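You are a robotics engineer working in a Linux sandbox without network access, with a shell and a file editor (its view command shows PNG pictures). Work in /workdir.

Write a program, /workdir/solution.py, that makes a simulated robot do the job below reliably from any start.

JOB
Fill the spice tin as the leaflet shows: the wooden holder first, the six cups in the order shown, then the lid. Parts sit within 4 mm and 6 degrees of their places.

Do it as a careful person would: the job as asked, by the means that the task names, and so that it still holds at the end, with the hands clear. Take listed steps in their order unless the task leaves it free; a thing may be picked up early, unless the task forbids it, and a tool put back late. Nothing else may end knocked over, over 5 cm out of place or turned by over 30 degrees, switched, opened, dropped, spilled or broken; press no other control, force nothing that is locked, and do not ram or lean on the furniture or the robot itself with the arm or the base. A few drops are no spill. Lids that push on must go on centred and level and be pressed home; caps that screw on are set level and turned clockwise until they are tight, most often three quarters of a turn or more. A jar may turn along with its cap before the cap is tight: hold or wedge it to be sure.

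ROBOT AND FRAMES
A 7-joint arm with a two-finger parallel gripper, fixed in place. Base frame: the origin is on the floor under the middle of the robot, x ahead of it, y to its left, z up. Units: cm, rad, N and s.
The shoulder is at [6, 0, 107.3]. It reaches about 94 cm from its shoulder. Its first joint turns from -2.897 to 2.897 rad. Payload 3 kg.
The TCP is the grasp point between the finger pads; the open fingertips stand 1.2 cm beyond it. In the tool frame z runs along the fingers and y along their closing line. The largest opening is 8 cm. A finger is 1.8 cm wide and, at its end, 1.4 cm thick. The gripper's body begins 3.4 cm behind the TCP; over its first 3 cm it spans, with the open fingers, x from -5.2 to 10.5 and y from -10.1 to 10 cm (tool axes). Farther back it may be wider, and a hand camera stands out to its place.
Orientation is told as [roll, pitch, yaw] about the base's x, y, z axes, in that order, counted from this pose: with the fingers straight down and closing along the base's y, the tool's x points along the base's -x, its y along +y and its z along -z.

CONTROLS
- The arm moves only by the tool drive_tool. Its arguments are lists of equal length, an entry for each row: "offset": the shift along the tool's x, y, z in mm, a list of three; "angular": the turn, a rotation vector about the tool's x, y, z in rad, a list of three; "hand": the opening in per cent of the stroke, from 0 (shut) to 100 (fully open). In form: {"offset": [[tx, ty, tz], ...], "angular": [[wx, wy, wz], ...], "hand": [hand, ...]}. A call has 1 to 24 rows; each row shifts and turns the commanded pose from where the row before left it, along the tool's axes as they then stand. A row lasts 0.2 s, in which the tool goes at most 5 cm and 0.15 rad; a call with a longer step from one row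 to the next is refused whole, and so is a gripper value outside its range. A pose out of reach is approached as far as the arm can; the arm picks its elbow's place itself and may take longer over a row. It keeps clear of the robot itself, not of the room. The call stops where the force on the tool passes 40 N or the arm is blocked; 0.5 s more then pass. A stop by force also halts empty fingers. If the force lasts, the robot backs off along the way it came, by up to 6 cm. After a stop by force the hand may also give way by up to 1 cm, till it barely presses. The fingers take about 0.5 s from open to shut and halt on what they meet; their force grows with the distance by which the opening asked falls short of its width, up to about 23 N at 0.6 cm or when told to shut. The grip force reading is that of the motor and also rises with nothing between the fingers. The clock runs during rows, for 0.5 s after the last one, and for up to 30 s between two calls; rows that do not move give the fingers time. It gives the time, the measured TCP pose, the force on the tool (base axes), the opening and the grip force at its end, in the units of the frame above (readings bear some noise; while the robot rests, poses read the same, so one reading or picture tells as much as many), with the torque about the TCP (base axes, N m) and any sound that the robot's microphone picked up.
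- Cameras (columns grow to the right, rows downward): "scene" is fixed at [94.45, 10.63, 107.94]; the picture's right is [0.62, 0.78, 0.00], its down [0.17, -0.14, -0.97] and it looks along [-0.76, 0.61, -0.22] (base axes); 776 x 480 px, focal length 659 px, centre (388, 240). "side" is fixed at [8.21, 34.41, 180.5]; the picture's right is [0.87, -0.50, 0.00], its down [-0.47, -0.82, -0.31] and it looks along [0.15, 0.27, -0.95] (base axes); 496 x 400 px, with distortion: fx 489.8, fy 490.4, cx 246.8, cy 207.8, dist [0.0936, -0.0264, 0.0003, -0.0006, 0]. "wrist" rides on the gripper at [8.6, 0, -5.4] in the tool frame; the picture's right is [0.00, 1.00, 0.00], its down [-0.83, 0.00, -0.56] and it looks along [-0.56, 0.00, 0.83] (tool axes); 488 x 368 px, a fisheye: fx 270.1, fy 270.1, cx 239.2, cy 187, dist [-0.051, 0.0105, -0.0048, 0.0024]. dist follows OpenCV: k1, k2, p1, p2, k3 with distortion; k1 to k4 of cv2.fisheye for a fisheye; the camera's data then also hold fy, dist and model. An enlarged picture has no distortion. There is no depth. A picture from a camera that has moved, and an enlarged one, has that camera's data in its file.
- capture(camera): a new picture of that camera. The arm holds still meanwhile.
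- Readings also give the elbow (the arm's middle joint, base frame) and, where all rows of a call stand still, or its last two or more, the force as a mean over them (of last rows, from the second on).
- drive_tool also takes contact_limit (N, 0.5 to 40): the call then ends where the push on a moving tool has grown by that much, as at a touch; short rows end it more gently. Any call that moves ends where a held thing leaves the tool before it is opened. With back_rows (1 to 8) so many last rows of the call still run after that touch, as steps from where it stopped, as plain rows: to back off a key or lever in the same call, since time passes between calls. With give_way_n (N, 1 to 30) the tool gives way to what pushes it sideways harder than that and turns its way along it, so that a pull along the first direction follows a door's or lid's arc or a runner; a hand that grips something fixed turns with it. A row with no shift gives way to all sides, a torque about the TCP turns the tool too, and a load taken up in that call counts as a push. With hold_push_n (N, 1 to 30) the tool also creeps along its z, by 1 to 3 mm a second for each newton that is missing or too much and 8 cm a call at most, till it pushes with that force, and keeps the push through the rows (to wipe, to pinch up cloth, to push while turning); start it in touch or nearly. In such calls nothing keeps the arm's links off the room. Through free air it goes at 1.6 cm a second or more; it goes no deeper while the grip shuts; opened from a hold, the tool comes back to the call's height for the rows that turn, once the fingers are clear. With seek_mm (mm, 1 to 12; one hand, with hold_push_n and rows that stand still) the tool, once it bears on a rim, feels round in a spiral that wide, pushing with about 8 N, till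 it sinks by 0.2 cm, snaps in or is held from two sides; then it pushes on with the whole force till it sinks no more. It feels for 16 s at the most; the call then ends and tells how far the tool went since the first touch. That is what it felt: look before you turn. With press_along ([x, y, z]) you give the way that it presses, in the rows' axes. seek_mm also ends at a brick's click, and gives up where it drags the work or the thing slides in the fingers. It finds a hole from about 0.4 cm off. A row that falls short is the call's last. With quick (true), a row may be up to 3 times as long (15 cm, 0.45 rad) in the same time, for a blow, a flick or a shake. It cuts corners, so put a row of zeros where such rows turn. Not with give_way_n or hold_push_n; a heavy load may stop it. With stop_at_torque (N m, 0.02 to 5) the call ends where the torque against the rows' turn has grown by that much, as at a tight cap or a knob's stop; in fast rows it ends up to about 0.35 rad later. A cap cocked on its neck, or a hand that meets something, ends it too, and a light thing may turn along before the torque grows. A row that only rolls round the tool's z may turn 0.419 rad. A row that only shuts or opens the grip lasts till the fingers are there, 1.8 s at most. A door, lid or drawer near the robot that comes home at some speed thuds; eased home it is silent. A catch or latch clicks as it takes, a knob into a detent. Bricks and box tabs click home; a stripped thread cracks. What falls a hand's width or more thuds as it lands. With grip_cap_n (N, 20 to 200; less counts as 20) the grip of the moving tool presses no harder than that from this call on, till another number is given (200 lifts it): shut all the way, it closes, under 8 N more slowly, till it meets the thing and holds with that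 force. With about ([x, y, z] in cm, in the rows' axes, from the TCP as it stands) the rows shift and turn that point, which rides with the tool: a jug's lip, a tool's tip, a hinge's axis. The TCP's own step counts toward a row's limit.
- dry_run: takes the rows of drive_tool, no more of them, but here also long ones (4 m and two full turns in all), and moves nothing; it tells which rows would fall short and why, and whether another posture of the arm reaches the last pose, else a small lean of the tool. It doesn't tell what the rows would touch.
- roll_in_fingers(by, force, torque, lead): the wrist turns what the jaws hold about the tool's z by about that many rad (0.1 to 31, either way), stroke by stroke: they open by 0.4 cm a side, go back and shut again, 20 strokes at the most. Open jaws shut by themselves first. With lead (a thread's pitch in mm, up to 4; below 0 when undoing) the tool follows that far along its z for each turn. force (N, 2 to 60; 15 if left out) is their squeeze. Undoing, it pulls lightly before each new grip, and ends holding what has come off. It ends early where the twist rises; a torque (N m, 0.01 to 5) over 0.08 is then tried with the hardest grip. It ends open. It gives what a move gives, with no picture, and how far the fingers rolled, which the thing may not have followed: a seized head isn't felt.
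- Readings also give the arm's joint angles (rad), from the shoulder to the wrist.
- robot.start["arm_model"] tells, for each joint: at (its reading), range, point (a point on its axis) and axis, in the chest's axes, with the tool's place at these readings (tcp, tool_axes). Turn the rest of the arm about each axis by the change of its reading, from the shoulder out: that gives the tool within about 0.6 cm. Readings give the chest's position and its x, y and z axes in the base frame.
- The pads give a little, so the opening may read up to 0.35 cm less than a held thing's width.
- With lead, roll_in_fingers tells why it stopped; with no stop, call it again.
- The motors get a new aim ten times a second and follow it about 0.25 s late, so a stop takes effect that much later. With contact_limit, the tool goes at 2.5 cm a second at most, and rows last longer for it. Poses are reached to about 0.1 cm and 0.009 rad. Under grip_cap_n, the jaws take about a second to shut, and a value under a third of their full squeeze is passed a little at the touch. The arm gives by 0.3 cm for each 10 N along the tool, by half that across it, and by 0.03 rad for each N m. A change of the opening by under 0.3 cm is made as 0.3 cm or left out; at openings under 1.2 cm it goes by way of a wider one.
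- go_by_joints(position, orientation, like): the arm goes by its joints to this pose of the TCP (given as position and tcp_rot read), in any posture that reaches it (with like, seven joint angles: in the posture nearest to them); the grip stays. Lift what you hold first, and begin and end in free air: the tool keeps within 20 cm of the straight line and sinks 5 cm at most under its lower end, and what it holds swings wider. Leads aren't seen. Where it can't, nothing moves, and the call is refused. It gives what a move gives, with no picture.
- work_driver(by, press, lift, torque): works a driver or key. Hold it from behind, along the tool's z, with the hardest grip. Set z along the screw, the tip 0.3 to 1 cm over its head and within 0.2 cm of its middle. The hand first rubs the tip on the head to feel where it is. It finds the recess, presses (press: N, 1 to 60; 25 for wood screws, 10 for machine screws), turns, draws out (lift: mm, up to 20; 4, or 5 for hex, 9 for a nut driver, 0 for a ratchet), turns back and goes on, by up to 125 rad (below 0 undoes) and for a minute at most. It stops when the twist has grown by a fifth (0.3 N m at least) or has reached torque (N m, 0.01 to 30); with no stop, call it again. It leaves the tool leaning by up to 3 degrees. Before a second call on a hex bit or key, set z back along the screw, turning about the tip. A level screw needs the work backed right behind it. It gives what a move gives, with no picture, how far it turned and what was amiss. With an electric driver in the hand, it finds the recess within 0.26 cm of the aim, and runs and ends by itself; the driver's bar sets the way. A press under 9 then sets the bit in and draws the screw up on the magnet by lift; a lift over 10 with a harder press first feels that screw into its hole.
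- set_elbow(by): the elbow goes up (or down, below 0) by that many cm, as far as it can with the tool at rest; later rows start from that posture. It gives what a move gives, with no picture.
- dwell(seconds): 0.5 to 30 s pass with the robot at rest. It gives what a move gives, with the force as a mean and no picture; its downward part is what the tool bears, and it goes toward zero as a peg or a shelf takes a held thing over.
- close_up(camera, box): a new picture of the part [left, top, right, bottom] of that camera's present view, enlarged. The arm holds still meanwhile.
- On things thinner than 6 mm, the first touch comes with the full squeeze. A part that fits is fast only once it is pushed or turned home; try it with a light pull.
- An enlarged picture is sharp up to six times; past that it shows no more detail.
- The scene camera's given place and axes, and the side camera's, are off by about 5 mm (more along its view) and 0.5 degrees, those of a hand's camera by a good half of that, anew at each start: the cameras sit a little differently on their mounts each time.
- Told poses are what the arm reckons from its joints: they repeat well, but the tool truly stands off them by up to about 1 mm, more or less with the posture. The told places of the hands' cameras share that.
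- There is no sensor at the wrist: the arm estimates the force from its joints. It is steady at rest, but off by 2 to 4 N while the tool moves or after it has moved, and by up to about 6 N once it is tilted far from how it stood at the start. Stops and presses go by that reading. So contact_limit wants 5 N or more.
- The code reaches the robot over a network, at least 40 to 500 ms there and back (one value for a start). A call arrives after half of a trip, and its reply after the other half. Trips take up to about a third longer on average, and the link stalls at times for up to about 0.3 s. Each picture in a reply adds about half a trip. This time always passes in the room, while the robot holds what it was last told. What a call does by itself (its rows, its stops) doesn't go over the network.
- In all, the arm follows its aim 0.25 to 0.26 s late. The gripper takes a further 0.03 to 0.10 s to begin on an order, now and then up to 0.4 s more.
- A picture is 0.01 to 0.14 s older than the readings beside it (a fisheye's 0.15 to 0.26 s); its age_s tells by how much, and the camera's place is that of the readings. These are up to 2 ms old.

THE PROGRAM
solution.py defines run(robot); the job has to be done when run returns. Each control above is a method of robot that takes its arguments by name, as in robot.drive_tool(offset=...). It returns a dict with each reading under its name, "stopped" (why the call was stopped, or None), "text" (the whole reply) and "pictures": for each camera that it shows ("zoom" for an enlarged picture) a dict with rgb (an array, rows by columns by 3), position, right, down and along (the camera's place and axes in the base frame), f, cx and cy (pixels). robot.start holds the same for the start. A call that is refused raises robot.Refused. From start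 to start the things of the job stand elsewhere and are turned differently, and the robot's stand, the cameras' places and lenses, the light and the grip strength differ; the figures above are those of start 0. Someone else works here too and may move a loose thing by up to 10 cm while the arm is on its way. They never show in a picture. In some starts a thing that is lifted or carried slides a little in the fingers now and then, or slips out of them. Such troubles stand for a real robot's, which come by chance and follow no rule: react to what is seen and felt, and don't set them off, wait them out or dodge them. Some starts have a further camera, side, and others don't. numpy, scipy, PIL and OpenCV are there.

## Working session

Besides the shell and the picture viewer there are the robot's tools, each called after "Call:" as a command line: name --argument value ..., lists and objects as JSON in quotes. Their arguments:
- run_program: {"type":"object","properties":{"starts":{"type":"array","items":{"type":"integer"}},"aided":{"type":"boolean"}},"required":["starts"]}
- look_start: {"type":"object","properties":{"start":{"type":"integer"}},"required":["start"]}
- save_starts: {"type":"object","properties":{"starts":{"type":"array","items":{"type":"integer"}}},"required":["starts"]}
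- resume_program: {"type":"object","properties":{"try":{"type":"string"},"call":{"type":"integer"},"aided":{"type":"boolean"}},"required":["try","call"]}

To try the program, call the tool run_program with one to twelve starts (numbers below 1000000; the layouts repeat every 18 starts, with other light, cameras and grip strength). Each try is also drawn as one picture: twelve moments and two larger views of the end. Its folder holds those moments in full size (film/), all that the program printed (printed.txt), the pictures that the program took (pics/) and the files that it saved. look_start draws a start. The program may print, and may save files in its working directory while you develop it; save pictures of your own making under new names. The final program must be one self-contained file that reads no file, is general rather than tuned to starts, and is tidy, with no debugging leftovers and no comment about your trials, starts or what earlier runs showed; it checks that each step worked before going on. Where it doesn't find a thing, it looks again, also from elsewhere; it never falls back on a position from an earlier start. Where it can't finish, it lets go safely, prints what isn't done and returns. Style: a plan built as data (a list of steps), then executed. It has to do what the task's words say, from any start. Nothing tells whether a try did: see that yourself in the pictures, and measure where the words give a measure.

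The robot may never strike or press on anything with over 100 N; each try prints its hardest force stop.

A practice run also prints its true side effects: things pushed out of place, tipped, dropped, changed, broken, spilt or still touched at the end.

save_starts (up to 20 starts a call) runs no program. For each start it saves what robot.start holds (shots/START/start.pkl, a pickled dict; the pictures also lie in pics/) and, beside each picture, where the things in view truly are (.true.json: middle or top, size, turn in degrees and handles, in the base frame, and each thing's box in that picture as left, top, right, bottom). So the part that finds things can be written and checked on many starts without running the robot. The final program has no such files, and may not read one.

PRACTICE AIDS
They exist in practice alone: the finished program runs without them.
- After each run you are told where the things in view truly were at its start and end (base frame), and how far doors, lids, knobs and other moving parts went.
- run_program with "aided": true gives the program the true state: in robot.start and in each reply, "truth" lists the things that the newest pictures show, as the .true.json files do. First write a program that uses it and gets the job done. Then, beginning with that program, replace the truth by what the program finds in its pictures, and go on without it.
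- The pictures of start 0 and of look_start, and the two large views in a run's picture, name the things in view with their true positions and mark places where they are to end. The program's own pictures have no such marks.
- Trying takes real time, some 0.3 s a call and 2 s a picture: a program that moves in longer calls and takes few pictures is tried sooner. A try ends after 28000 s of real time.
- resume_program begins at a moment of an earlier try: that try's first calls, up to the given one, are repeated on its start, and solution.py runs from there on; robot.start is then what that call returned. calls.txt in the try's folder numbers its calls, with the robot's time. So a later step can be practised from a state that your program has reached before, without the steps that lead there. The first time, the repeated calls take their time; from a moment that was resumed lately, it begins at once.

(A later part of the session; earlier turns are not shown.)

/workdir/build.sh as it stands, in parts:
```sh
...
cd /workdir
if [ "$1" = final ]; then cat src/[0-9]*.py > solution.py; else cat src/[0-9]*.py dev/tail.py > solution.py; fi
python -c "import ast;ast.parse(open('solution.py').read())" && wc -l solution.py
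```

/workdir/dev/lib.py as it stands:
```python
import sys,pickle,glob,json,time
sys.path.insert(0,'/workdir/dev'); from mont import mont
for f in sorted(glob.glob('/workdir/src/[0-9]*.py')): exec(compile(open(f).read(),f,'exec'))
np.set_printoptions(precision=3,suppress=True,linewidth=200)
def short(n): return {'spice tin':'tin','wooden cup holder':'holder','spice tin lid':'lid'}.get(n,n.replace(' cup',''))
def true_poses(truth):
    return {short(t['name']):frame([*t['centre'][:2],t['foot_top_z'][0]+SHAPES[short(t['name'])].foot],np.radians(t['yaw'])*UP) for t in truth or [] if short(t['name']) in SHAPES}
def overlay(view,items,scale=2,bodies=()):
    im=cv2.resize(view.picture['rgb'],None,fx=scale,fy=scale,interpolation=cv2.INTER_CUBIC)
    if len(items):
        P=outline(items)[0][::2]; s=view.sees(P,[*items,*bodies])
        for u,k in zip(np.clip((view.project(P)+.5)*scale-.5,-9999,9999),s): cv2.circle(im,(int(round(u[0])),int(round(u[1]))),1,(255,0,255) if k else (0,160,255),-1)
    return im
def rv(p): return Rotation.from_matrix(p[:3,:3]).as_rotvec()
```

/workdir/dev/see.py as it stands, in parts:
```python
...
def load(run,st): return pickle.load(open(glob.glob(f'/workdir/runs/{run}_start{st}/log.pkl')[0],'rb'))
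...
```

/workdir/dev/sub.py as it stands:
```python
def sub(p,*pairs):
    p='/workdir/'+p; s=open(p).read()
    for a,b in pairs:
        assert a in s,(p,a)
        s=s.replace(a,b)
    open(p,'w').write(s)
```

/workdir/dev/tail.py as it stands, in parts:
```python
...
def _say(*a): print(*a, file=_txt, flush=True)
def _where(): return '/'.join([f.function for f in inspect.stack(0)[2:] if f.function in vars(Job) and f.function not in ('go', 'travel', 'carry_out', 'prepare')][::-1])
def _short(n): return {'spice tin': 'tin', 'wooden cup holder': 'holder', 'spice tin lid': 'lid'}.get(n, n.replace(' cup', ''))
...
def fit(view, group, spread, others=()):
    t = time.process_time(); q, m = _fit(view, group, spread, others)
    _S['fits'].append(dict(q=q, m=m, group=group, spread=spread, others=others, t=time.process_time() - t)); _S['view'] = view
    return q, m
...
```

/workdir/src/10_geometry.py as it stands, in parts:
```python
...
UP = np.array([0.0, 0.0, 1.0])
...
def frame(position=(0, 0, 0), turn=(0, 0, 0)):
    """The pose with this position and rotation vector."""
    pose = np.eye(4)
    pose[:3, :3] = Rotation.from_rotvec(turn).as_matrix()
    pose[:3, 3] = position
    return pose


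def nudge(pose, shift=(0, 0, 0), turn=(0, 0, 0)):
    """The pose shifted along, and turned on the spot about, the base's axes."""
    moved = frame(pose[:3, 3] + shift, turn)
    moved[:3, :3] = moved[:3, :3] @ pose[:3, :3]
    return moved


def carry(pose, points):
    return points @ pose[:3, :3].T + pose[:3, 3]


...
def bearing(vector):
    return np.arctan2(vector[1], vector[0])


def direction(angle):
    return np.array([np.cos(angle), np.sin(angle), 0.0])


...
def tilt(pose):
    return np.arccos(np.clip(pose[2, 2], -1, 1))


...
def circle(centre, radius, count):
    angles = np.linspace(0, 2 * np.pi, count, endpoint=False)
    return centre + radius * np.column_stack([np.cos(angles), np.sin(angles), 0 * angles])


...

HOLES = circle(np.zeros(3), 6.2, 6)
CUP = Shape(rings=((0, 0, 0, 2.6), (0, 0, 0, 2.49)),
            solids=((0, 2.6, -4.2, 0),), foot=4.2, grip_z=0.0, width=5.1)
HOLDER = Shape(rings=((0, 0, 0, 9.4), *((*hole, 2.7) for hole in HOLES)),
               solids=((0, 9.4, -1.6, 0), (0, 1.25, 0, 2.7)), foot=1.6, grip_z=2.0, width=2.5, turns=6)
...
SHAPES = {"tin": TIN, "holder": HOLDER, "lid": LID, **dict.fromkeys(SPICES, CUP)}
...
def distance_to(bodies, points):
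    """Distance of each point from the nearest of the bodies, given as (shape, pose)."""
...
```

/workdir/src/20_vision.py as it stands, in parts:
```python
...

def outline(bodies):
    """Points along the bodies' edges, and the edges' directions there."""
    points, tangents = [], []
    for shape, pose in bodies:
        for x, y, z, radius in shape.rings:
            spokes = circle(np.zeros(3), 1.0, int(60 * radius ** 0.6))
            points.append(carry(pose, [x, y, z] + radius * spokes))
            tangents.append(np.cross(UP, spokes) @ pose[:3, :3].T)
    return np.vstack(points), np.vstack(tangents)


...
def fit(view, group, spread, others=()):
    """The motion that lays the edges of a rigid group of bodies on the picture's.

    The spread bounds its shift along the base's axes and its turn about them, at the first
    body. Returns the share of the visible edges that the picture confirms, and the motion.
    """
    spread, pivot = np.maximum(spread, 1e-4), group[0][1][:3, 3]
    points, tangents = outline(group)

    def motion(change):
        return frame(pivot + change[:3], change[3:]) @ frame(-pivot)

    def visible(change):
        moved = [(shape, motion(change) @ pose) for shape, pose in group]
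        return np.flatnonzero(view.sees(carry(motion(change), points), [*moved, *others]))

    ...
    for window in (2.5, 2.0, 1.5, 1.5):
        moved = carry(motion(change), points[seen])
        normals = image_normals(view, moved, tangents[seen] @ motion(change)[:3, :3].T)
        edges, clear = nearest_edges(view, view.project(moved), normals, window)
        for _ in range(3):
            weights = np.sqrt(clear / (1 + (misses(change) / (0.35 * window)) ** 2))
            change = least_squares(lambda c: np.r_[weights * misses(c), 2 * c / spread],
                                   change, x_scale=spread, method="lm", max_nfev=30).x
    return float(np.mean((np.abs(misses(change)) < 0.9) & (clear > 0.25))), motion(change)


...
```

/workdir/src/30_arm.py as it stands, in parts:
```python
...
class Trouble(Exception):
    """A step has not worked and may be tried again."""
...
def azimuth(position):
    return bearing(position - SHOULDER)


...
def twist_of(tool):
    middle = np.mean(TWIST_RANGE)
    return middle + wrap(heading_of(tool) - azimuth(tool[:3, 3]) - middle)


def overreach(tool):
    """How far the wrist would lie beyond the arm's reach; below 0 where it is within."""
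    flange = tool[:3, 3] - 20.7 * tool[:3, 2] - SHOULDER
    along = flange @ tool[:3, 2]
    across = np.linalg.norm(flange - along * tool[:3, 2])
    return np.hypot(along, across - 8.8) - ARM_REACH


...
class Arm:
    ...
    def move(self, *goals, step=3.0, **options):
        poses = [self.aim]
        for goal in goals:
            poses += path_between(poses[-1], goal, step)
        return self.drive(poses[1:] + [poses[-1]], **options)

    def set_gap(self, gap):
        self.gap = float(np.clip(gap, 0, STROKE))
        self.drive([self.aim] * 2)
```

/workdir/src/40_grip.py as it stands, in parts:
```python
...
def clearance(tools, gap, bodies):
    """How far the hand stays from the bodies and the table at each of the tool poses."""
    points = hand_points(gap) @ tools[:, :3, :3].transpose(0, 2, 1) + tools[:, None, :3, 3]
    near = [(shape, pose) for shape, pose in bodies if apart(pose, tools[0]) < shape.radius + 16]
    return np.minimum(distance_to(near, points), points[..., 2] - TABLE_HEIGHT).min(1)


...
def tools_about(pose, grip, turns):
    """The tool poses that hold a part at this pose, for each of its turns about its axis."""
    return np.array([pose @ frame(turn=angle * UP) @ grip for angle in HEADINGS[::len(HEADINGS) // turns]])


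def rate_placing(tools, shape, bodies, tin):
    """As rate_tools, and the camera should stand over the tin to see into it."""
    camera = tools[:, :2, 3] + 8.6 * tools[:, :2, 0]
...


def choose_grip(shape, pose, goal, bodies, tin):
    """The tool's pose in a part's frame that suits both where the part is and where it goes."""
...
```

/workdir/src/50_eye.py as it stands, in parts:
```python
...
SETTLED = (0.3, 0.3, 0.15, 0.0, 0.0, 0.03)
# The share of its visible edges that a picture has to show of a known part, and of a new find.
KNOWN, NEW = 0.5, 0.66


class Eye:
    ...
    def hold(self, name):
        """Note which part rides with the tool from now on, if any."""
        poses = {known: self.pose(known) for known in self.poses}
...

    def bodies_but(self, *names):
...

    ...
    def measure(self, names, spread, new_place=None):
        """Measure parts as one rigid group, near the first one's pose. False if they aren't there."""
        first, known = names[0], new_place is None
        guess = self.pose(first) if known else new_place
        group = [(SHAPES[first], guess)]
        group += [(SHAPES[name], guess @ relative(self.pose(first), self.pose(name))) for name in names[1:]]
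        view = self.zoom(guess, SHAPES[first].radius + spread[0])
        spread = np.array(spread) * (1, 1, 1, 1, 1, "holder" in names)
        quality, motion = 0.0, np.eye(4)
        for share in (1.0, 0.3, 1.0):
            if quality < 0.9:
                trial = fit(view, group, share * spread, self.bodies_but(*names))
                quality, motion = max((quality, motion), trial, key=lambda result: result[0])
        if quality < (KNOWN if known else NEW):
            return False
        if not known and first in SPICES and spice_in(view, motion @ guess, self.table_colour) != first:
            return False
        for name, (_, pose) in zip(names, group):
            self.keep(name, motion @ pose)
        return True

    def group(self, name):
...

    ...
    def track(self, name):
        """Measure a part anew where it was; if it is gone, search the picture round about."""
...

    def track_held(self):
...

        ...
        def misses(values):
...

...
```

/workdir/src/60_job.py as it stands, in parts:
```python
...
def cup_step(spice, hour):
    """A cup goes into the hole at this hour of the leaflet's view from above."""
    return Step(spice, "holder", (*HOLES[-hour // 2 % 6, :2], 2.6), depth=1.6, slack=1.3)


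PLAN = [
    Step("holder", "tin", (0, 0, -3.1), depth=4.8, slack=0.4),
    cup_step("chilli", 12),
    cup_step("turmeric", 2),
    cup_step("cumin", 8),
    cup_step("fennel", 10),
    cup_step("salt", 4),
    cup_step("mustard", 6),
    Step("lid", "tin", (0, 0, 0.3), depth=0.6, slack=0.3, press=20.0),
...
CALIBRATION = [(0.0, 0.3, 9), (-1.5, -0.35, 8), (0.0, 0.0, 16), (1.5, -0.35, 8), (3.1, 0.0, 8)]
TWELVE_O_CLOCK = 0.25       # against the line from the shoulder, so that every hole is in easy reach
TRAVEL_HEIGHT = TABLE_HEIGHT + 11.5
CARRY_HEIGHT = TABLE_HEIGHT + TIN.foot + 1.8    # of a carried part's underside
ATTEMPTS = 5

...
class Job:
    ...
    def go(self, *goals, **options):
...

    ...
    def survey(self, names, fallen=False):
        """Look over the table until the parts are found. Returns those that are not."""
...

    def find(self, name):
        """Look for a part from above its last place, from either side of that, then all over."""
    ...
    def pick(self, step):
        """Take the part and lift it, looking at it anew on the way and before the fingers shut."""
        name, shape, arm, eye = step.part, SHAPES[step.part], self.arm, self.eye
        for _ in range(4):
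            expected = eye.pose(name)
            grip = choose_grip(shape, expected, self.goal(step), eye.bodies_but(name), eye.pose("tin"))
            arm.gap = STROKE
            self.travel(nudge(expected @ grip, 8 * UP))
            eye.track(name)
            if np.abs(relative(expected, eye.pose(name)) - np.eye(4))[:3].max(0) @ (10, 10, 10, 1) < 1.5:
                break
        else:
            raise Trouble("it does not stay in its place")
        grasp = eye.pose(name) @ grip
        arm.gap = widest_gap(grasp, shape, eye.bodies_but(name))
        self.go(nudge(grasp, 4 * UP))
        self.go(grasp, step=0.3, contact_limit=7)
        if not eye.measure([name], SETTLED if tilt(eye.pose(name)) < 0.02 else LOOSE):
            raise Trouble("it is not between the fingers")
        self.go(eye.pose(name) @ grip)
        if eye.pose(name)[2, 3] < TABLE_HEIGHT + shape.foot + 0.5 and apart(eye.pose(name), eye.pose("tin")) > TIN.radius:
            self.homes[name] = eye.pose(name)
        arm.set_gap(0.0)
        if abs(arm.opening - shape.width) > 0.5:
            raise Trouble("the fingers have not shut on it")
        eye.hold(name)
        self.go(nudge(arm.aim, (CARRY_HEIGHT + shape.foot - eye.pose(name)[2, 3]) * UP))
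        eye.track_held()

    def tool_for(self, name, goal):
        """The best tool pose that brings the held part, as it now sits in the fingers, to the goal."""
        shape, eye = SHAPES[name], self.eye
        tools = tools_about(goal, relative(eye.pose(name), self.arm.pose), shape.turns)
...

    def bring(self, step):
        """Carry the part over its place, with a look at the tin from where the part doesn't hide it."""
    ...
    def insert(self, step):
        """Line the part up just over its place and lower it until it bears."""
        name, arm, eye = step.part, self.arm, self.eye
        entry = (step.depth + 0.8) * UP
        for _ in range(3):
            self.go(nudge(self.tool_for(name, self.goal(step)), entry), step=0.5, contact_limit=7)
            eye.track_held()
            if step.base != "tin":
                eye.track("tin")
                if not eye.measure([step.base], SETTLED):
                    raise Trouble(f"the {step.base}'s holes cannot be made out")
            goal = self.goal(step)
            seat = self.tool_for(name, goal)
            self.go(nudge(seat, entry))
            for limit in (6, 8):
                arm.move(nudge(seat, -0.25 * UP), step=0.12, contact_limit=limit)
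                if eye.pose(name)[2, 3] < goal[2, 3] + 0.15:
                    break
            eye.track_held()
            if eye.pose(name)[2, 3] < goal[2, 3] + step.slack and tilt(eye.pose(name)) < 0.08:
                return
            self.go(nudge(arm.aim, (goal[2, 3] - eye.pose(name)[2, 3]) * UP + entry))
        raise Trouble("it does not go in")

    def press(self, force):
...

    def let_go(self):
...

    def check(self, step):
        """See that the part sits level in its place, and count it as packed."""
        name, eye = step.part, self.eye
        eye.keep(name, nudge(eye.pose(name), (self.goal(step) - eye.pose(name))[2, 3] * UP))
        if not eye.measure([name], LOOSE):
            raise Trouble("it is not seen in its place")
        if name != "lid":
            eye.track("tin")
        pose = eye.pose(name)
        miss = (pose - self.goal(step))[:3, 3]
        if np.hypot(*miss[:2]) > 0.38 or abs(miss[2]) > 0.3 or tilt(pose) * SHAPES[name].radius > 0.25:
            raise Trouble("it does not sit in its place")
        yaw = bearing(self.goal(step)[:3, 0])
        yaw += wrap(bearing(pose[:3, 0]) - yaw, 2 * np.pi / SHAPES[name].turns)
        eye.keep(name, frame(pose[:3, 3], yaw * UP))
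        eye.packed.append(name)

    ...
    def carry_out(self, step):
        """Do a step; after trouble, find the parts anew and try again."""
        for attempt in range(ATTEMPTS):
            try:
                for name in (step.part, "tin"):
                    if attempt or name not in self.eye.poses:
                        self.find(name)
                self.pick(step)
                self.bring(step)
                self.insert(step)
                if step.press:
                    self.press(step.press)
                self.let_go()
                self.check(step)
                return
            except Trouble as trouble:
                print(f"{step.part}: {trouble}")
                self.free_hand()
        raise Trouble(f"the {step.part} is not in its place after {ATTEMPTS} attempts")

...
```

View /tmp/a.png

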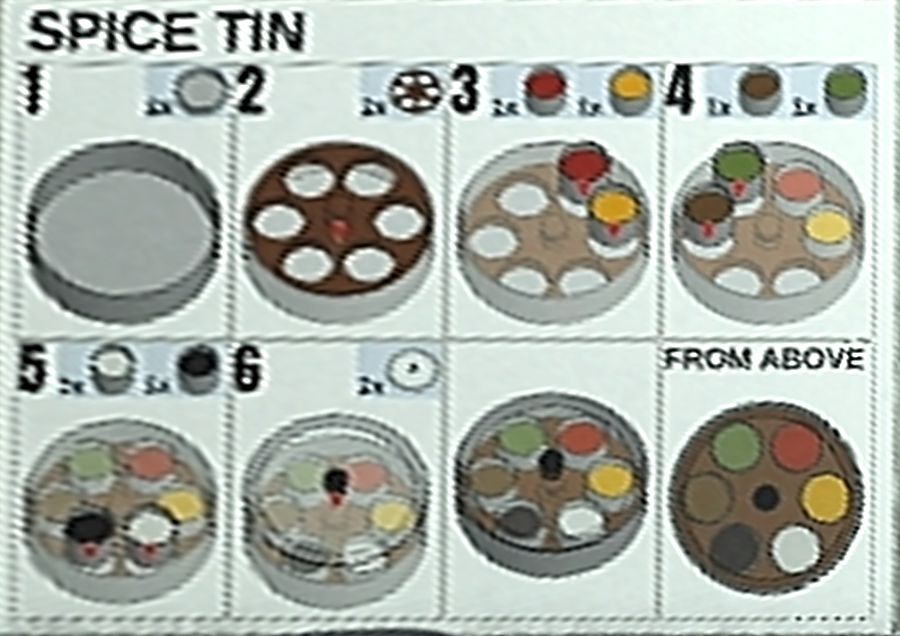

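```bash
cd /workdir && cat dev/p1.py; cat > dev/p2.py <<'E'
exec(open('/workdir/dev/lib.py').read())
cv2.setNumThreads(1)
from multiprocessing import Pool
def one(a):
    s,tw=a; T={}
    for f in glob.glob(f'shots/{s}/pics/*.true.json'):
        d=json.load(open(f)); T.update(true_poses(d if isinstance(d,list) else d.get('things',d)))
    T['tin']=frame(T['tin'][:3,3]); out=[]
    for st in PLAN:
        sh=SHAPES[st.part]; base=T[st.base]; goal=frame(carry(base,np.array(st.seat)),(azimuth(base[:3,3])+tw)*UP)
        B=[(SHAPES[n],p) for n,p in T.items() if n!=st.part]
        try: g=choose_grip(sh,T[st.part],goal,B,T['tin'])
        except Trouble: out.append((9,-9,9,0)); T[st.part]=goal; continue
        tools=tools_about(goal,g,sh.turns); t=tools[rate_placing(tools,sh,B,T['tin']).argmin()]
        out.append((np.arccos(-t[2,2]),clearance(t[None],sh.width+0.5,B)[0],overreach(t),twist_of(t))); T[st.part]=goal
    return out
for tw in map(float,sys.argv[1:]):
    R=np.array(Pool(2).map(one,[(s,tw) for s in range(18)]))
    print(tw,'\n lean max',R[...,0].max(0),'mean',R[...,0].mean(0),'\n clear min',R[...,1].min(0),'\n reach',R[...,2].max(0),'\n twist',R[...,3].min(0),R[...,3].max(0))
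E
time python dev/p2.py 0.25 -0.35 -0.52 -0.2
```

```text
exec(open('dev/lib.py').read())
for i in range(18):
    s=pickle.load(open(f'shots/{i}/start.pkl','rb')); T={}
    for c in ('scene','side'): T.update(true_poses(json.load(open(f'shots/{i}/pics/000_{c}.true.json'))['things']))
    az=azimuth(T['tin'][:3,3]); A=[azimuth(p[:3,3]) for p in T.values()]
    print(i,'table az err',round(np.degrees(table_azimuth(s['pictures'])-az)),round(np.degrees(table_azimuth({k:v for k,v in s['pictures'].items() if k!='side'})-az)),'range',np.degrees([min(A)-az,max(A)-az]).round(),end=' ')
    t0=time.time()
    for st in PLAN:
        sh=SHAPES[st.part]; goal=frame(carry(T[st.base],np.array(st.seat)),(az+TWELVE_O_CLOCK)*UP); B=[(SHAPES[n],p) for n,p in T.items() if n!=st.part]
        g=choose_grip(sh,T[st.part],goal,B,T['tin']); pk=T[st.part]@g
        tools=tools_about(goal,g,sh.turns); c=rate_placing(tools,sh,B,T['tin']); pl=tools[c.argmin()]
        print('| %s l%.2f o%.1f tw%.1f>%.1f c%.1f/%.2f'%(st.part[:3],np.arcsin(-pk[2,0]),np.hypot(*g[:2,3]),twist_of(pk),twist_of(pl),min(9,clearance(pk[None],sh.width+1.4,B)[0]),clearance(pl[None],sh.width+.5,B)[0]),end='')
        T[st.part]=goal
    print(' %.1fs'%(time.time()-t0))
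0.25 
 lean max [nan nan nan nan nan nan nan nan] mean [nan nan nan nan nan nan nan nan] 
 clear min [1.3   1.009 0.496 1.235 0.24  0.542 0.24  1.039] 
 reach [-2.382 -1.105 -0.22  -6.621 -0.395 -4.02  -8.878 -4.857] 
 twist [-1.321  0.144 -0.917  2.259  1.186 -1.846  3.415 -1.408] [ 2.344  0.232 -0.898  2.283  1.216 -1.813  3.425  2.955]
-0.35 
 lean max [nan nan nan nan nan nan nan nan] mean [nan nan nan nan nan nan nan nan] 
 clear min [1.3   0.975 0.496 1.235 0.24  0.418 0.24  1.039] 
 reach [-2.382 -1.272 -1.154 -3.275 -1.39  -7.064 -8.664 -5.431] 
 twist [-1.397 -0.324 -1.494  1.634  0.627  0.49   2.745 -1.223] [ 2.181 -0.236 -1.465  1.664  0.645  0.513  2.759  3.228]
-0.52 
 lean max [nan nan nan nan nan nan nan nan] mean [nan nan nan nan nan nan nan nan] 
 clear min [1.3   0.503 0.496 1.235 0.24  0.519 0.24  1.039] 
 reach [-2.382 -1.306 -2.185 -2.229 -1.173 -7.222 -8.149 -5.431] 
 twist [-1.131 -0.481 -1.661  1.464  0.473  3.362  2.555 -0.52 ] [ 3.058 -0.221 -1.631  1.494  0.487  3.379  2.575  3.145]
-0.2 
 lean max [ nan  nan  nan  nan  nan  nan  nan 0.55] mean [  nan   nan   nan   nan   nan   nan   nan 0.144] 
 clear min [1.3   0.981 0.496 1.235 0.24  0.418 0.24  1.039] 
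 reach [-2.382 -1.051 -0.279 -4.184 -1.439 -6.383 -8.959 -5.437] 
 twist [-0.898 -0.185 -1.348  1.786  0.764  0.649  2.915 -0.375] [ 2.942 -0.097 -1.321  1.816  0.786  0.675  2.923  3.203]/workdir/dev/p2.py:15: RuntimeWarning: invalid value encountered in arccos
  out.append((np.arccos(-t[2,2]),clearance(t[None],sh.width+0.5,B)[0],overreach(t),twist_of(t))); T[st.part]=goal
/workdir/dev/p2.py:15: RuntimeWarning: invalid value encountered in arccos
  out.append((np.arccos(-t[2,2]),clearance(t[None],sh.width+0.5,B)[0],overreach(t),twist_of(t))); T[st.part]=goal
/workdir/dev/p2.py:15: RuntimeWarning: invalid value encountered in arccos
  out.append((np.arccos(-t[2,2]),clearance(t[None],sh.width+0.5,B)[0],overreach(t),twist_of(t))); T[st.part]=goal
/workdir/dev/p2.py:15: RuntimeWarning: invalid value encountered in arccos
  out.append((np.arccos(-t[2,2]),clearance(t[None],sh.width+0.5,B)[0],overreach(t),twist_of(t))); T[st.part]=goal
/workdir/dev/p2.py:15: RuntimeWarning: invalid value encountered in arccos
  out.append((np.arccos(-t[2,2]),clearance(t[None],sh.width+0.5,B)[0],overreach(t),twist_of(t))); T[st.part]=goal
/workdir/dev/p2.py:15: RuntimeWarning: invalid value encountered in arccos
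  out.append((np.arccos(-t[2,2]),clearance(t[None],sh.width+0.5,B)[0],overreach(t),twist_of(t))); T[st.part]=goal
/workdir/dev/p2.py:15: RuntimeWarning: invalid value encountered in arccos
  out.append((np.arccos(-t[2,2]),clearance(t[None],sh.width+0.5,B)[0],overreach(t),twist_of(t))); T[st.part]=goal
/workdir/dev/p2.py:15: RuntimeWarning: invalid value encountered in arccos
  out.append((np.arccos(-t[2,2]),clearance(t[None],sh.width+0.5,B)[0],overreach(t),twist_of(t))); T[st.part]=goal

real	1m15.996s
user	2m18.230s
sys	0m8.691s
```

```bash
cd /workdir && cp -r src old/src_v1 && python - <<'E'
import sys; sys.path.insert(0,'dev')
from sub import sub
sub('src/10_geometry.py',
('''HOLES = circle(np.zeros(3), 6.2, 6)
''','''# The holder's holes by their hour in the leaflet's view from above; its x points to twelve.
HOLES = {hour: 6.2 * direction(-hour * np.pi / 6) for hour in range(1, 12, 2)}
'''),
('for hole in HOLES))','for hole in HOLES.values()))'))
sub('src/20_vision.py',
('''def outline(bodies):
    """Points along the bodies' edges, and the edges' directions there."""
    points, tangents = [], []
    for shape, pose in bodies:
        for x, y, z, radius in shape.rings:
            spokes = circle(np.zeros(3), 1.0, int(60 * radius ** 0.6))
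            points.append(carry(pose, [x, y, z] + radius * spokes))
            tangents.append(np.cross(UP, spokes) @ pose[:3, :3].T)
''','''def outline(group, others=()):
    """Points along a group of bodies' edges, and the edges' directions there.

    The holder's edges are left out where a steel wall beside them mirrors the wood.
    """
    steel = [(shape, pose) for shape, pose in (*group, *others) if shape is not HOLDER]
    points, tangents = [], []
    for shape, pose in group:
        for x, y, z, radius in shape.rings:
            spokes = circle(np.zeros(3), 1.0, int(60 * radius ** 0.6))
            ring = carry(pose, [x, y, z] + radius * spokes)
            shown = distance_to(steel if shape is HOLDER else [], ring) > 0.6
            points.append(ring[shown])
            tangents.append(np.cross(UP, spokes[shown]) @ pose[:3, :3].T)
'''),
('points, tangents = outline(group)','points, tangents = outline(group, others)'),
('''    return float(np.mean((np.abs(misses(change)) < 0.9) & (clear > 0.25))), motion(change)
''','''    return float(np.mean((np.abs(misses(change)) < 1.4) & (clear > 0.25))), motion(change)


def best_fit(view, group, spread, others):
    """As fit; short of a clear result, it also tries nearer by, and onward from the best so far."""
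    quality, motion = 0.0, np.eye(4)
    for share, onward in ((1.0, False), (0.3, False), (1.0, True)):
        start = motion if onward else np.eye(4)
        found, further = fit(view, [(shape, start @ pose) for shape, pose in group], share * spread, others)
        if found > quality:
            quality, motion = found, further @ start
        if quality > 0.9:
            break
    return quality, motion
'''))
sub('src/50_eye.py',
('''# The share of its visible edges that a picture has to show of a known part, and of a new find.
KNOWN, NEW = 0.5, 0.66
''','''CONFIRMED = 0.62            # the share of a part's visible edges that a picture has to show
'''),
('''        quality, motion = 0.0, np.eye(4)
        for share in (1.0, 0.3, 1.0):
            if quality < 0.9:
                trial = fit(view, group, share * spread, self.bodies_but(*names))
                quality, motion = max((quality, motion), trial, key=lambda result: result[0])
        if quality < (KNOWN if known else NEW):
''','''        quality, motion = best_fit(view, group, spread, self.bodies_but(*names))
        if quality < CONFIRMED:
'''))
sub('src/60_job.py',
('(*HOLES[-hour // 2 % 6, :2], 2.6)','(*HOLES[hour][:2], 2.6)'),
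('''("chilli", 12)''','''("chilli", 1)'''),('("turmeric", 2)','("turmeric", 3)'),('("cumin", 8)','("cumin", 9)'),
('("fennel", 10)','("fennel", 11)'),('("salt", 4)','("salt", 5)'),('("mustard", 6)','("mustard", 7)'),
('TWELVE_O_CLOCK = 0.25       # against the line from the shoulder, so that every hole is in easy reach',
 'TWELVE_O_CLOCK = 0.17       # the far side of the tin, against the line from the shoulder'),
('ATTEMPTS = 5','ATTEMPTS = 6'),
('''        arm.set_gap(0.0)
''','''        for gap in (shape.width + 0.3, shape.width - 0.3, 0.0):
            arm.set_gap(gap)
'''),
('''        eye.hold(name)
        self.go(nudge(arm.aim, (CARRY_HEIGHT + shape.foot - eye.pose(name)[2, 3]) * UP))
        eye.track_held()
''','''        eye.hold(name)

    def lift(self):
        name = self.arm.held
        self.go(nudge(self.arm.aim, (CARRY_HEIGHT + SHAPES[name].foot - self.eye.pose(name)[2, 3]) * UP))
        self.eye.track_held()
'''),
('"""Take the part and lift it, looking','"""Take hold of the part, looking'),
('''        """Line the part up just over its place and lower it until it bears."""
        name, arm, eye = step.part, self.arm, self.eye
        entry = (step.depth + 0.8) * UP
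        for _ in range(3):
            self.go(nudge(self.tool_for(name, self.goal(step)), entry), step=0.5, contact_limit=7)
            eye.track_held()
            if step.base != "tin":
                eye.track("tin")
                if not eye.measure([step.base], SETTLED):
                    raise Trouble(f"the {step.base}'s holes cannot be made out")
            goal = self.goal(step)
            seat = self.tool_for(name, goal)
            self.go(nudge(seat, entry))
            for limit in (6, 8):
                arm.move(nudge(seat, -0.25 * UP), step=0.12, contact_limit=limit)
                if eye.pose(name)[2, 3] < goal[2, 3] + 0.15:
                    break
            eye.track_held()
            if eye.pose(name)[2, 3] < goal[2, 3] + step.slack and tilt(eye.pose(name)) < 0.08:
                return
            self.go(nudge(arm.aim, (goal[2, 3] - eye.pose(name)[2, 3]) * UP + entry))
        raise Trouble("it does not go in")
''','''        """Line the part up just over its place and lower it until it bears. True if it is in."""
        name, arm, eye = step.part, self.arm, self.eye
        entry = (step.depth + 0.8) * UP
        if not arm.move(nudge(self.tool_for(name, self.goal(step)), entry), step=0.5, contact_limit=7):
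            return False
        eye.track_held()
        if step.base == "holder":
            eye.track("tin")
            eye.measure(eye.packed[1:], SETTLED)    # the holder has some play in the tin
        goal = self.goal(step)
        seat = self.tool_for(name, goal)
        self.go(nudge(seat, entry))
        for limit in (6, 8):
            arm.move(nudge(seat, -0.25 * UP), step=0.12, contact_limit=limit)
            if eye.pose(name)[2, 3] < goal[2, 3] + 0.15:
                break
        eye.track_held()
        return eye.pose(name)[2, 3] < goal[2, 3] + step.slack and tilt(eye.pose(name)) < 0.08

    def place(self, step):
        """Take the held part to its place and leave it there."""
        for _ in range(3):
            self.lift()
            self.bring(step)
            if self.insert(step):
                break
        else:
            raise Trouble("it does not go in")
        if step.press:
            self.press(step.press)
        self.let_go()
'''),
('''    def check(self, step):
        """See that the part sits level in its place, and count it as packed."""
''','''    def seated(self, step):
        """Whether the part, as last measured, sits level in its place."""
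        pose = self.eye.pose(step.part)
        miss = (pose - self.goal(step))[:3, 3]
        return np.hypot(*miss[:2]) < 0.38 and abs(miss[2]) < 0.3 and tilt(pose) * SHAPES[step.part].radius < 0.25

    def check(self, step):
        """See that the part sits in its place, and count it as packed."""
'''),
('''        pose = eye.pose(name)
        miss = (pose - self.goal(step))[:3, 3]
        if np.hypot(*miss[:2]) > 0.38 or abs(miss[2]) > 0.3 or tilt(pose) * SHAPES[name].radius > 0.25:
            raise Trouble("it does not sit in its place")
        yaw = bearing(self.goal(step)[:3, 0])
''','''        if not self.seated(step):
            raise Trouble("it does not sit in its place")
        pose, yaw = eye.pose(name), bearing(self.goal(step)[:3, 0])
'''),
('''                for name in (step.part, "tin"):
                    if attempt or name not in self.eye.poses:
                        self.find(name)
                self.pick(step)
                self.bring(step)
                self.insert(step)
                if step.press:
                    self.press(step.press)
                self.let_go()
                self.check(step)
''','''                if attempt == ATTEMPTS // 2:
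                    self.survey([name for name in SHAPES if name not in self.eye.packed])
                for name in ("tin", step.part):
                    if attempt or name not in self.eye.poses:
                        self.find(name)
                if step.press or not self.seated(step):
                    self.pick(step)
                    self.place(step)
                self.check(step)
'''))
# dev logging follows best_fit
sub('dev/tail.py',
('''_S['fits'].append(dict(q=q, m=m, group=group,''','''g0 = _S['fits'][0]['group'] if _S['fits'] else group
    _S['fits'].append(dict(q=q, m=m @ group[0][1] @ np.linalg.inv(g0[0][1]), group=g0,'''),
("'carry_out', 'prepare')","'carry_out', 'prepare', 'place')"))
E
./build.sh; python - <<'E'
exec(open('/workdir/dev/lib.py').read())
print([ (s.part,np.round(s.seat,1)) for s in PLAN])
E
```

```text
1074 solution.py
[('holder', array([ 0. ,  0. , -3.1])), ('chilli', array([ 5.4, -3.1,  2.6])), ('turmeric', array([ 0. , -6.2,  2.6])), ('cumin', array([-0. ,  6.2,  2.6])), ('fennel', array([5.4, 3.1, 2.6])), ('salt', array([-5.4, -3.1,  2.6])), ('mustard', array([-5.4,  3.1,  2.6])), ('lid', array([0. , 0. , 0.3]))]
```

Call:
run_program --starts '[14,15,17,10,18,22,23,25,26,31,34,20]' --aided true

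```text
start 14: the program ran to its end; ended at 520 s after 252 calls; force stops 0; side effects: none; picture: runs/010_start14/film.png
truly, at the start (base frame, cm): spice tin middle [29.9, 65.5, 76.6], turned -174.0 degrees; wooden cup holder middle [4.6, 65.5, 76.1], turned -170.0 degrees; turmeric cup middle [47.0, 47.6, 76.1], turned -168.0 degrees; chilli cup middle [-0.4, 45.6, 76.1], turned -154.0 degrees; fennel cup middle [32.7, 40.0, 76.1], turned -81.0 degrees; cumin cup middle [45.2, 38.9, 76.1], turned 5.0 degrees; mustard cup middle [32.7, 48.9, 76.1], turned 30.0 degrees; salt cup middle [18.0, 45.5, 76.1], turned -139.0 degrees; spice tin lid middle [56.6, 64.4, 75.6], turned -83.0 degrees
truly, at the end (base frame, cm): spice tin middle [29.9, 65.5, 76.6], turned -174.0 degrees; wooden cup holder middle [29.9, 65.7, 76.5], turned 169.0 degrees; turmeric cup middle [36.1, 64.6, 76.5], turned 121.0 degrees; chilli cup middle [33.9, 70.4, 76.5], turned 160.0 degrees; fennel cup middle [27.9, 71.5, 76.5], turned -26.0 degrees; cumin cup middle [23.8, 66.8, 76.5], turned 119.0 degrees; mustard cup middle [25.9, 61.0, 76.5], turned -160.0 degrees; salt cup middle [32.0, 59.8, 76.5], turned -114.0 degrees; spice tin lid middle [29.8, 65.5, 80.2], turned -58.0 degrees
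The tin is filled and its lid is on.

start 15: the program ran to its end; ended at 430 s after 270 calls; force stops 0; side effects: none; picture: runs/010_start15/film.png
truly, at the start (base frame, cm): spice tin middle [18.6, 69.6, 76.6], turned -179.0 degrees; wooden cup holder middle [-7.6, 70.1, 76.1], turned 1.0 degrees; turmeric cup middle [38.8, 49.7, 76.1], turned 44.0 degrees; chilli cup middle [-11.1, 52.7, 76.1], turned 180.0 degrees; fennel cup middle [48.2, 52.1, 76.1], turned -155.0 degrees; cumin cup middle [12.1, 49.4, 76.1], turned -59.0 degrees; mustard cup middle [22.0, 51.2, 76.1], turned -169.0 degrees; salt cup middle [1.6, 47.7, 76.1], turned -88.0 degrees; spice tin lid middle [42.8, 69.8, 75.6], turned 177.0 degrees
truly, at the end (base frame, cm): spice tin middle [18.6, 69.6, 76.6], turned -179.0 degrees; wooden cup holder middle [18.8, 69.7, 76.5], turned -1.0 degrees; turmeric cup middle [25.1, 69.7, 76.5], turned -21.0 degrees; chilli cup middle [21.9, 75.0, 76.5], turned 134.0 degrees; fennel cup middle [15.8, 75.2, 76.5], turned -85.0 degrees; cumin cup middle [12.6, 69.8, 76.5], turned 25.0 degrees; mustard cup middle [15.6, 64.4, 76.5], turned -2.0 degrees; salt cup middle [21.8, 64.3, 76.5], turned -77.0 degrees; spice tin lid middle [18.6, 69.6, 80.2], turned -159.0 degrees
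mustard: it slipped out of the fingers
The tin is filled and its lid is on.

start 17: the program ran to its end; ended at 456 s after 293 calls; force stops 0; side effects: none; picture: runs/010_start17/film.png
truly, at the start (base frame, cm): spice tin middle [15.4, 69.8, 76.6], turned 176.0 degrees; wooden cup holder middle [-8.6, 68.3, 76.1], turned -173.0 degrees; turmeric cup middle [26.3, 53.6, 76.1], turned 23.0 degrees; chilli cup middle [-16.5, 48.5, 76.1], turned 135.0 degrees; fennel cup middle [45.8, 53.5, 76.1], turned 22.0 degrees; cumin cup middle [9.7, 52.6, 76.1], turned -179.0 degrees; mustard cup middle [18.3, 52.3, 76.1], turned 179.0 degrees; salt cup middle [-7.1, 51.7, 76.1], turned 101.0 degrees; spice tin lid middle [40.2, 73.8, 75.6], turned -179.0 degrees
truly, at the end (base frame, cm): spice tin middle [15.4, 69.8, 76.6], turned 176.0 degrees; wooden cup holder middle [15.4, 70.0, 76.5], turned -178.0 degrees; turmeric cup middle [21.6, 70.2, 76.5], turned -47.0 degrees; chilli cup middle [18.5, 75.5, 76.5], turned 87.0 degrees; fennel cup middle [12.3, 75.4, 76.5], turned 86.0 degrees; cumin cup middle [9.2, 69.8, 76.5], turned -92.0 degrees; mustard cup middle [12.5, 64.6, 76.5], turned -11.0 degrees; salt cup middle [18.6, 64.8, 76.5], turned 103.0 degrees; spice tin lid middle [15.3, 70.0, 80.2], turned -154.0 degrees
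turmeric: it slipped out of the fingers
lid: it slipped out of the fingers
The tin is filled and its lid is on.

start 10: the program ran to its end; ended at 463 s after 285 calls; force stops 0; side effects: none; picture: runs/010_start10/film.png
truly, at the start (base frame, cm): spice tin middle [21.0, 60.4, 76.6], turned 169.0 degrees; wooden cup holder middle [-5.4, 59.6, 76.1], turned -17.0 degrees; turmeric cup middle [23.8, 43.5, 76.1], turned 168.0 degrees; chilli cup middle [4.4, 43.1, 76.1], turned 98.0 degrees; fennel cup middle [45.8, 40.4, 76.1], turned -98.0 degrees; cumin cup middle [13.9, 42.9, 76.1], turned -110.0 degrees; mustard cup middle [32.7, 37.1, 76.1], turned 150.0 degrees; salt cup middle [4.8, 35.5, 76.1], turned -88.0 degrees; spice tin lid middle [50.8, 56.1, 75.6], turned 96.0 degrees; idli plate middle [75.0, 44.0, 75.2], turned -160.0 degrees
truly, at the end (base frame, cm): spice tin middle [21.0, 60.4, 76.6], turned 169.0 degrees; wooden cup holder middle [21.0, 60.5, 76.5], turned -64.0 degrees; turmeric cup middle [27.2, 60.1, 76.5], turned 84.0 degrees; chilli cup middle [24.5, 65.7, 76.5], turned 63.0 degrees; fennel cup middle [18.3, 66.1, 76.5], turned -1.0 degrees; cumin cup middle [14.9, 61.0, 76.5], turned -22.0 degrees; mustard cup middle [17.5, 55.3, 76.5], turned -29.0 degrees; salt cup middle [23.8, 55.0, 76.5], turned -73.0 degrees; spice tin lid middle [20.9, 60.5, 80.2], turned 138.0 degrees
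fennel: it slipped out of the fingers
The tin is filled and its lid is on.

start 18: the program ran to its end; ended at 502 s after 320 calls; force stops 0; side effects: none; picture: runs/010_start18/film.png
truly, at the start (base frame, cm): spice tin middle [20.7, 72.6, 76.6], turned 180.0 degrees; wooden cup holder middle [-6.2, 70.4, 76.1], turned -167.0 degrees; turmeric cup middle [26.2, 54.2, 76.1], turned -119.0 degrees; chilli cup middle [-4.5, 50.6, 76.1], turned -162.0 degrees; fennel cup middle [49.0, 56.6, 76.1], turned -144.0 degrees; cumin cup middle [-12.6, 52.3, 76.1], turned -83.0 degrees; mustard cup middle [38.7, 59.1, 76.1], turned -15.0 degrees; salt cup middle [12.6, 57.4, 76.1], turned 114.0 degrees; spice tin lid middle [44.4, 77.1, 75.6], turned 82.0 degrees
truly, at the end (base frame, cm): spice tin middle [20.7, 72.6, 76.6], turned 180.0 degrees; wooden cup holder middle [20.9, 72.6, 76.5], turned 178.0 degrees; turmeric cup middle [27.0, 72.4, 76.5], turned 158.0 degrees; chilli cup middle [24.1, 77.9, 76.5], turned 169.0 degrees; fennel cup middle [17.9, 78.1, 76.5], turned -77.0 degrees; cumin cup middle [14.7, 72.8, 76.5], turned -20.0 degrees; mustard cup middle [17.6, 67.3, 76.5], turned 163.0 degrees; salt cup middle [23.9, 67.1, 76.5], turned 137.0 degrees; spice tin lid middle [20.7, 72.8, 80.2], turned 106.0 degrees
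holder: it slipped out of the fingers
chilli: it slipped out of the fingers
fennel: it is not between the fingers
The tin is filled and its lid is on.

start 22: the program ran to its end; ended at 424 s after 265 calls; force stops 0; side effects: none; picture: runs/010_start22/film.png
truly, at the start (base frame, cm): spice tin middle [18.0, 71.3, 76.6], turned -176.0 degrees; wooden cup holder middle [-10.5, 68.2, 76.1], turned 46.0 degrees; turmeric cup middle [35.6, 50.9, 76.1], turned 76.0 degrees; chilli cup middle [-7.8, 48.1, 76.1], turned 35.0 degrees; fennel cup middle [49.0, 49.1, 76.1], turned 1.0 degrees; cumin cup middle [14.2, 47.3, 76.1], turned 115.0 degrees; mustard cup middle [22.2, 46.4, 76.1], turned -99.0 degrees; salt cup middle [8.2, 55.5, 76.1], turned 95.0 degrees; spice tin lid middle [44.9, 70.0, 75.6], turned 167.0 degrees
truly, at the end (base frame, cm): spice tin middle [16.8, 71.7, 76.6], turned -177.0 degrees; wooden cup holder middle [16.9, 71.8, 76.5], turned -59.0 degrees; turmeric cup middle [23.1, 71.9, 76.5], turned 6.0 degrees; chilli cup middle [20.0, 77.2, 76.5], turned -4.0 degrees; fennel cup middle [13.7, 77.1, 76.5], turned 72.0 degrees; cumin cup middle [10.6, 71.7, 76.5], turned -124.0 degrees; mustard cup middle [13.8, 66.3, 76.5], turned 72.0 degrees; salt cup middle [20.1, 66.5, 76.5], turned 116.0 degrees; spice tin lid middle [16.7, 71.8, 80.2], turned -163.0 degrees
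The tin is filled and its lid is on.

start 23: the program ran to its end; ended at 479 s after 251 calls; force stops 0; side effects: none; picture: runs/010_start23/film.png
truly, at the start (base frame, cm): spice tin middle [21.2, 70.6, 76.6], turned 176.0 degrees; wooden cup holder middle [-3.5, 72.2, 76.1], turned -177.0 degrees; turmeric cup middle [37.7, 49.2, 76.1], turned -146.0 degrees; chilli cup middle [-6.3, 50.2, 76.1], turned 12.0 degrees; fennel cup middle [46.3, 52.5, 76.1], turned -94.0 degrees; cumin cup middle [26.6, 49.3, 76.1], turned -75.0 degrees; mustard cup middle [59.0, 55.3, 76.1], turned 64.0 degrees; salt cup middle [11.2, 49.7, 76.1], turned 105.0 degrees; spice tin lid middle [50.6, 71.2, 75.6], turned -92.0 degrees
truly, at the end (base frame, cm): spice tin middle [21.2, 70.7, 76.6], turned 176.0 degrees; wooden cup holder middle [21.3, 70.7, 76.5], turned 178.0 degrees; turmeric cup middle [27.5, 70.5, 76.5], turned 146.0 degrees; chilli cup middle [24.6, 76.0, 76.5], turned -36.0 degrees; fennel cup middle [18.4, 76.2, 76.5], turned -26.0 degrees; cumin cup middle [15.1, 71.0, 76.5], turned 30.0 degrees; mustard cup middle [18.0, 65.5, 76.5], turned -104.0 degrees; salt cup middle [24.1, 65.3, 76.5], turned 127.0 degrees; spice tin lid middle [21.2, 70.7, 80.2], turned -70.0 degrees
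The tin is filled and its lid is on.

start 25: the program ran to its end; ended at 400 s after 250 calls; force stops 0; side effects: none; picture: runs/010_start25/film.png
truly, at the start (base frame, cm): spice tin middle [23.0, 66.5, 76.6], turned 180.0 degrees; wooden cup holder middle [0.6, 62.2, 76.1], turned 93.0 degrees; turmeric cup middle [36.2, 48.1, 76.1], turned 94.0 degrees; chilli cup middle [-3.6, 45.8, 76.1], turned 95.0 degrees; fennel cup middle [47.9, 48.5, 76.1], turned -133.0 degrees; cumin cup middle [19.8, 51.4, 76.1], turned 117.0 degrees; mustard cup middle [29.0, 50.3, 76.1], turned -171.0 degrees; salt cup middle [3.8, 45.2, 76.1], turned -169.0 degrees; spice tin lid middle [45.9, 68.1, 75.6], turned -173.0 degrees
truly, at the end (base frame, cm): spice tin middle [23.0, 66.5, 76.6], turned 180.0 degrees; wooden cup holder middle [23.2, 66.5, 76.5], turned 55.0 degrees; turmeric cup middle [29.4, 66.0, 76.5], turned 39.0 degrees; chilli cup middle [26.7, 71.7, 76.5], turned 35.0 degrees; fennel cup middle [20.5, 72.2, 76.5], turned -68.0 degrees; cumin cup middle [16.9, 67.0, 76.5], turned -148.0 degrees; mustard cup middle [19.6, 61.5, 76.5], turned -1.0 degrees; salt cup middle [25.8, 61.0, 76.5], turned -159.0 degrees; spice tin lid middle [22.9, 66.6, 80.2], turned -152.0 degrees
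The tin is filled and its lid is on.

start 26: the program ran to its end; ended at 414 s after 257 calls; force stops 0; side effects: none; picture: runs/010_start26/film.png
truly, at the start (base frame, cm): spice tin middle [70.1, 41.5, 76.6], turned -48.0 degrees; wooden cup holder middle [54.1, 69.5, 76.1], turned -100.0 degrees; turmeric cup middle [76.2, 6.1, 76.1], turned 66.0 degrees; chilli cup middle [39.0, 55.9, 76.1], turned 15.0 degrees; fennel cup middle [68.9, 19.6, 76.1], turned 28.0 degrees; cumin cup middle [51.8, 32.7, 76.1], turned 139.0 degrees; mustard cup middle [61.2, 24.3, 76.1], turned 4.0 degrees; salt cup middle [42.6, 42.1, 76.1], turned 34.0 degrees; spice tin lid middle [89.2, 26.4, 75.6], turned -137.0 degrees
truly, at the end (base frame, cm): spice tin middle [70.2, 41.5, 76.6], turned -48.0 degrees; wooden cup holder middle [70.4, 41.5, 76.5], turned -108.0 degrees; turmeric cup middle [74.6, 36.9, 76.5], turned 3.0 degrees; chilli cup middle [76.6, 42.8, 76.5], turned -23.0 degrees; fennel cup middle [72.4, 47.4, 76.5], turned 85.0 degrees; cumin cup middle [66.3, 46.1, 76.5], turned -134.0 degrees; mustard cup middle [64.4, 40.2, 76.5], turned 172.0 degrees; salt cup middle [68.6, 35.5, 76.5], turned 47.0 degrees; spice tin lid middle [70.2, 41.6, 80.2], turned -114.0 degrees
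The tin is filled and its lid is on.

start 31: the program ran to its end; ended at 398 s after 266 calls; force stops 0; side effects: none; picture: runs/010_start31/film.png
truly, at the start (base frame, cm): spice tin middle [54.2, 28.4, 76.6], turned -131.0 degrees; wooden cup holder middle [37.8, 44.6, 76.1], turned 48.0 degrees; turmeric cup middle [53.3, -0.8, 76.1], turned -59.0 degrees; chilli cup middle [21.5, 40.3, 76.1], turned -140.0 degrees; fennel cup middle [63.6, 0.0, 76.1], turned 142.0 degrees; cumin cup middle [35.2, 13.3, 76.1], turned -66.0 degrees; mustard cup middle [45.4, 10.2, 76.1], turned 143.0 degrees; salt cup middle [27.0, 30.2, 76.1], turned 29.0 degrees; spice tin lid middle [75.1, 13.4, 75.6], turned 113.0 degrees
truly, at the end (base frame, cm): spice tin middle [54.2, 28.4, 76.6], turned -131.0 degrees; wooden cup holder middle [54.3, 28.4, 76.5], turned 10.0 degrees; turmeric cup middle [58.2, 23.6, 76.5], turned -119.0 degrees; chilli cup middle [60.4, 29.5, 76.5], turned 165.0 degrees; fennel cup middle [56.5, 34.2, 76.5], turned -148.0 degrees; cumin cup middle [50.2, 33.2, 76.5], turned 30.0 degrees; mustard cup middle [48.2, 27.3, 76.5], turned -42.0 degrees; salt cup middle [52.1, 22.6, 76.5], turned 34.0 degrees; spice tin lid middle [54.1, 28.5, 80.2], turned 143.0 degrees
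cumin: it is not between the fingers
The tin is filled and its lid is on.

start 34: the program ran to its end; ended at 524 s after 265 calls; force stops 0; side effects: none; picture: runs/010_start34/film.png
truly, at the start (base frame, cm): spice tin middle [8.9, 73.3, 76.6], turned -179.0 degrees; wooden cup holder middle [-16.8, 73.6, 76.1], turned 138.0 degrees; turmeric cup middle [20.4, 55.7, 76.1], turned 50.0 degrees; chilli cup middle [-14.1, 53.3, 76.1], turned 59.0 degrees; fennel cup middle [30.0, 52.0, 76.1], turned -132.0 degrees; cumin cup middle [-5.7, 53.3, 76.1], turned 76.0 degrees; mustard cup middle [2.6, 55.1, 76.1], turned 161.0 degrees; salt cup middle [-23.9, 52.6, 76.1], turned -108.0 degrees; spice tin lid middle [33.4, 71.5, 75.6], turned -179.0 degrees; idli plate middle [60.0, 59.0, 75.2], turned -160.0 degrees; spacer sleeve middle [72.5, 52.0, 75.1], turned -180.0 degrees
truly, at the end (base frame, cm): spice tin middle [8.9, 73.3, 76.6], turned -179.0 degrees; wooden cup holder middle [8.9, 73.4, 76.5], turned 127.0 degrees; turmeric cup middle [15.0, 74.3, 76.5], turned -28.0 degrees; chilli cup middle [11.2, 79.1, 76.5], turned 16.0 degrees; fennel cup middle [5.2, 78.4, 76.5], turned -76.0 degrees; cumin cup middle [2.7, 72.7, 76.5], turned 154.0 degrees; mustard cup middle [6.5, 67.7, 76.5], turned -47.0 degrees; salt cup middle [12.6, 68.4, 76.5], turned -111.0 degrees; spice tin lid middle [8.8, 73.4, 80.2], turned -156.0 degrees
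fennel: the arm was stopped (stopped in row 13: the force on the tool changed by as much as was asked; the commanded pose now lies on the row's line, as far along as the tool got)
The tin is filled and its lid is on.

start 20: the program ran to its end; ended at 425 s after 252 calls; force stops 0; side effects: none; picture: runs/010_start20/film.png
truly, at the start (base frame, cm): spice tin middle [25.0, 74.7, 76.6], turned -177.0 degrees; wooden cup holder middle [-1.0, 67.9, 76.1], turned -169.0 degrees; turmeric cup middle [38.9, 55.4, 76.1], turned 172.0 degrees; chilli cup middle [-8.7, 51.7, 76.1], turned -57.0 degrees; fennel cup middle [47.9, 56.1, 76.1], turned 96.0 degrees; cumin cup middle [18.1, 55.8, 76.1], turned 124.0 degrees; mustard cup middle [29.4, 54.8, 76.1], turned 8.0 degrees; salt cup middle [9.4, 51.2, 76.1], turned 163.0 degrees; spice tin lid middle [50.8, 72.2, 75.6], turned -180.0 degrees
truly, at the end (base frame, cm): spice tin middle [25.0, 74.7, 76.6], turned -177.0 degrees; wooden cup holder middle [25.1, 74.8, 76.5], turned 176.0 degrees; turmeric cup middle [31.3, 74.4, 76.5], turned 97.0 degrees; chilli cup middle [28.6, 80.1, 76.5], turned -101.0 degrees; fennel cup middle [22.5, 80.5, 76.5], turned 156.0 degrees; cumin cup middle [18.9, 75.3, 76.5], turned -150.0 degrees; mustard cup middle [21.6, 69.7, 76.5], turned 179.0 degrees; salt cup middle [27.8, 69.2, 76.5], turned -177.0 degrees; spice tin lid middle [24.9, 74.7, 80.2], turned -159.0 degrees
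The tin is filled and its lid is on.
```

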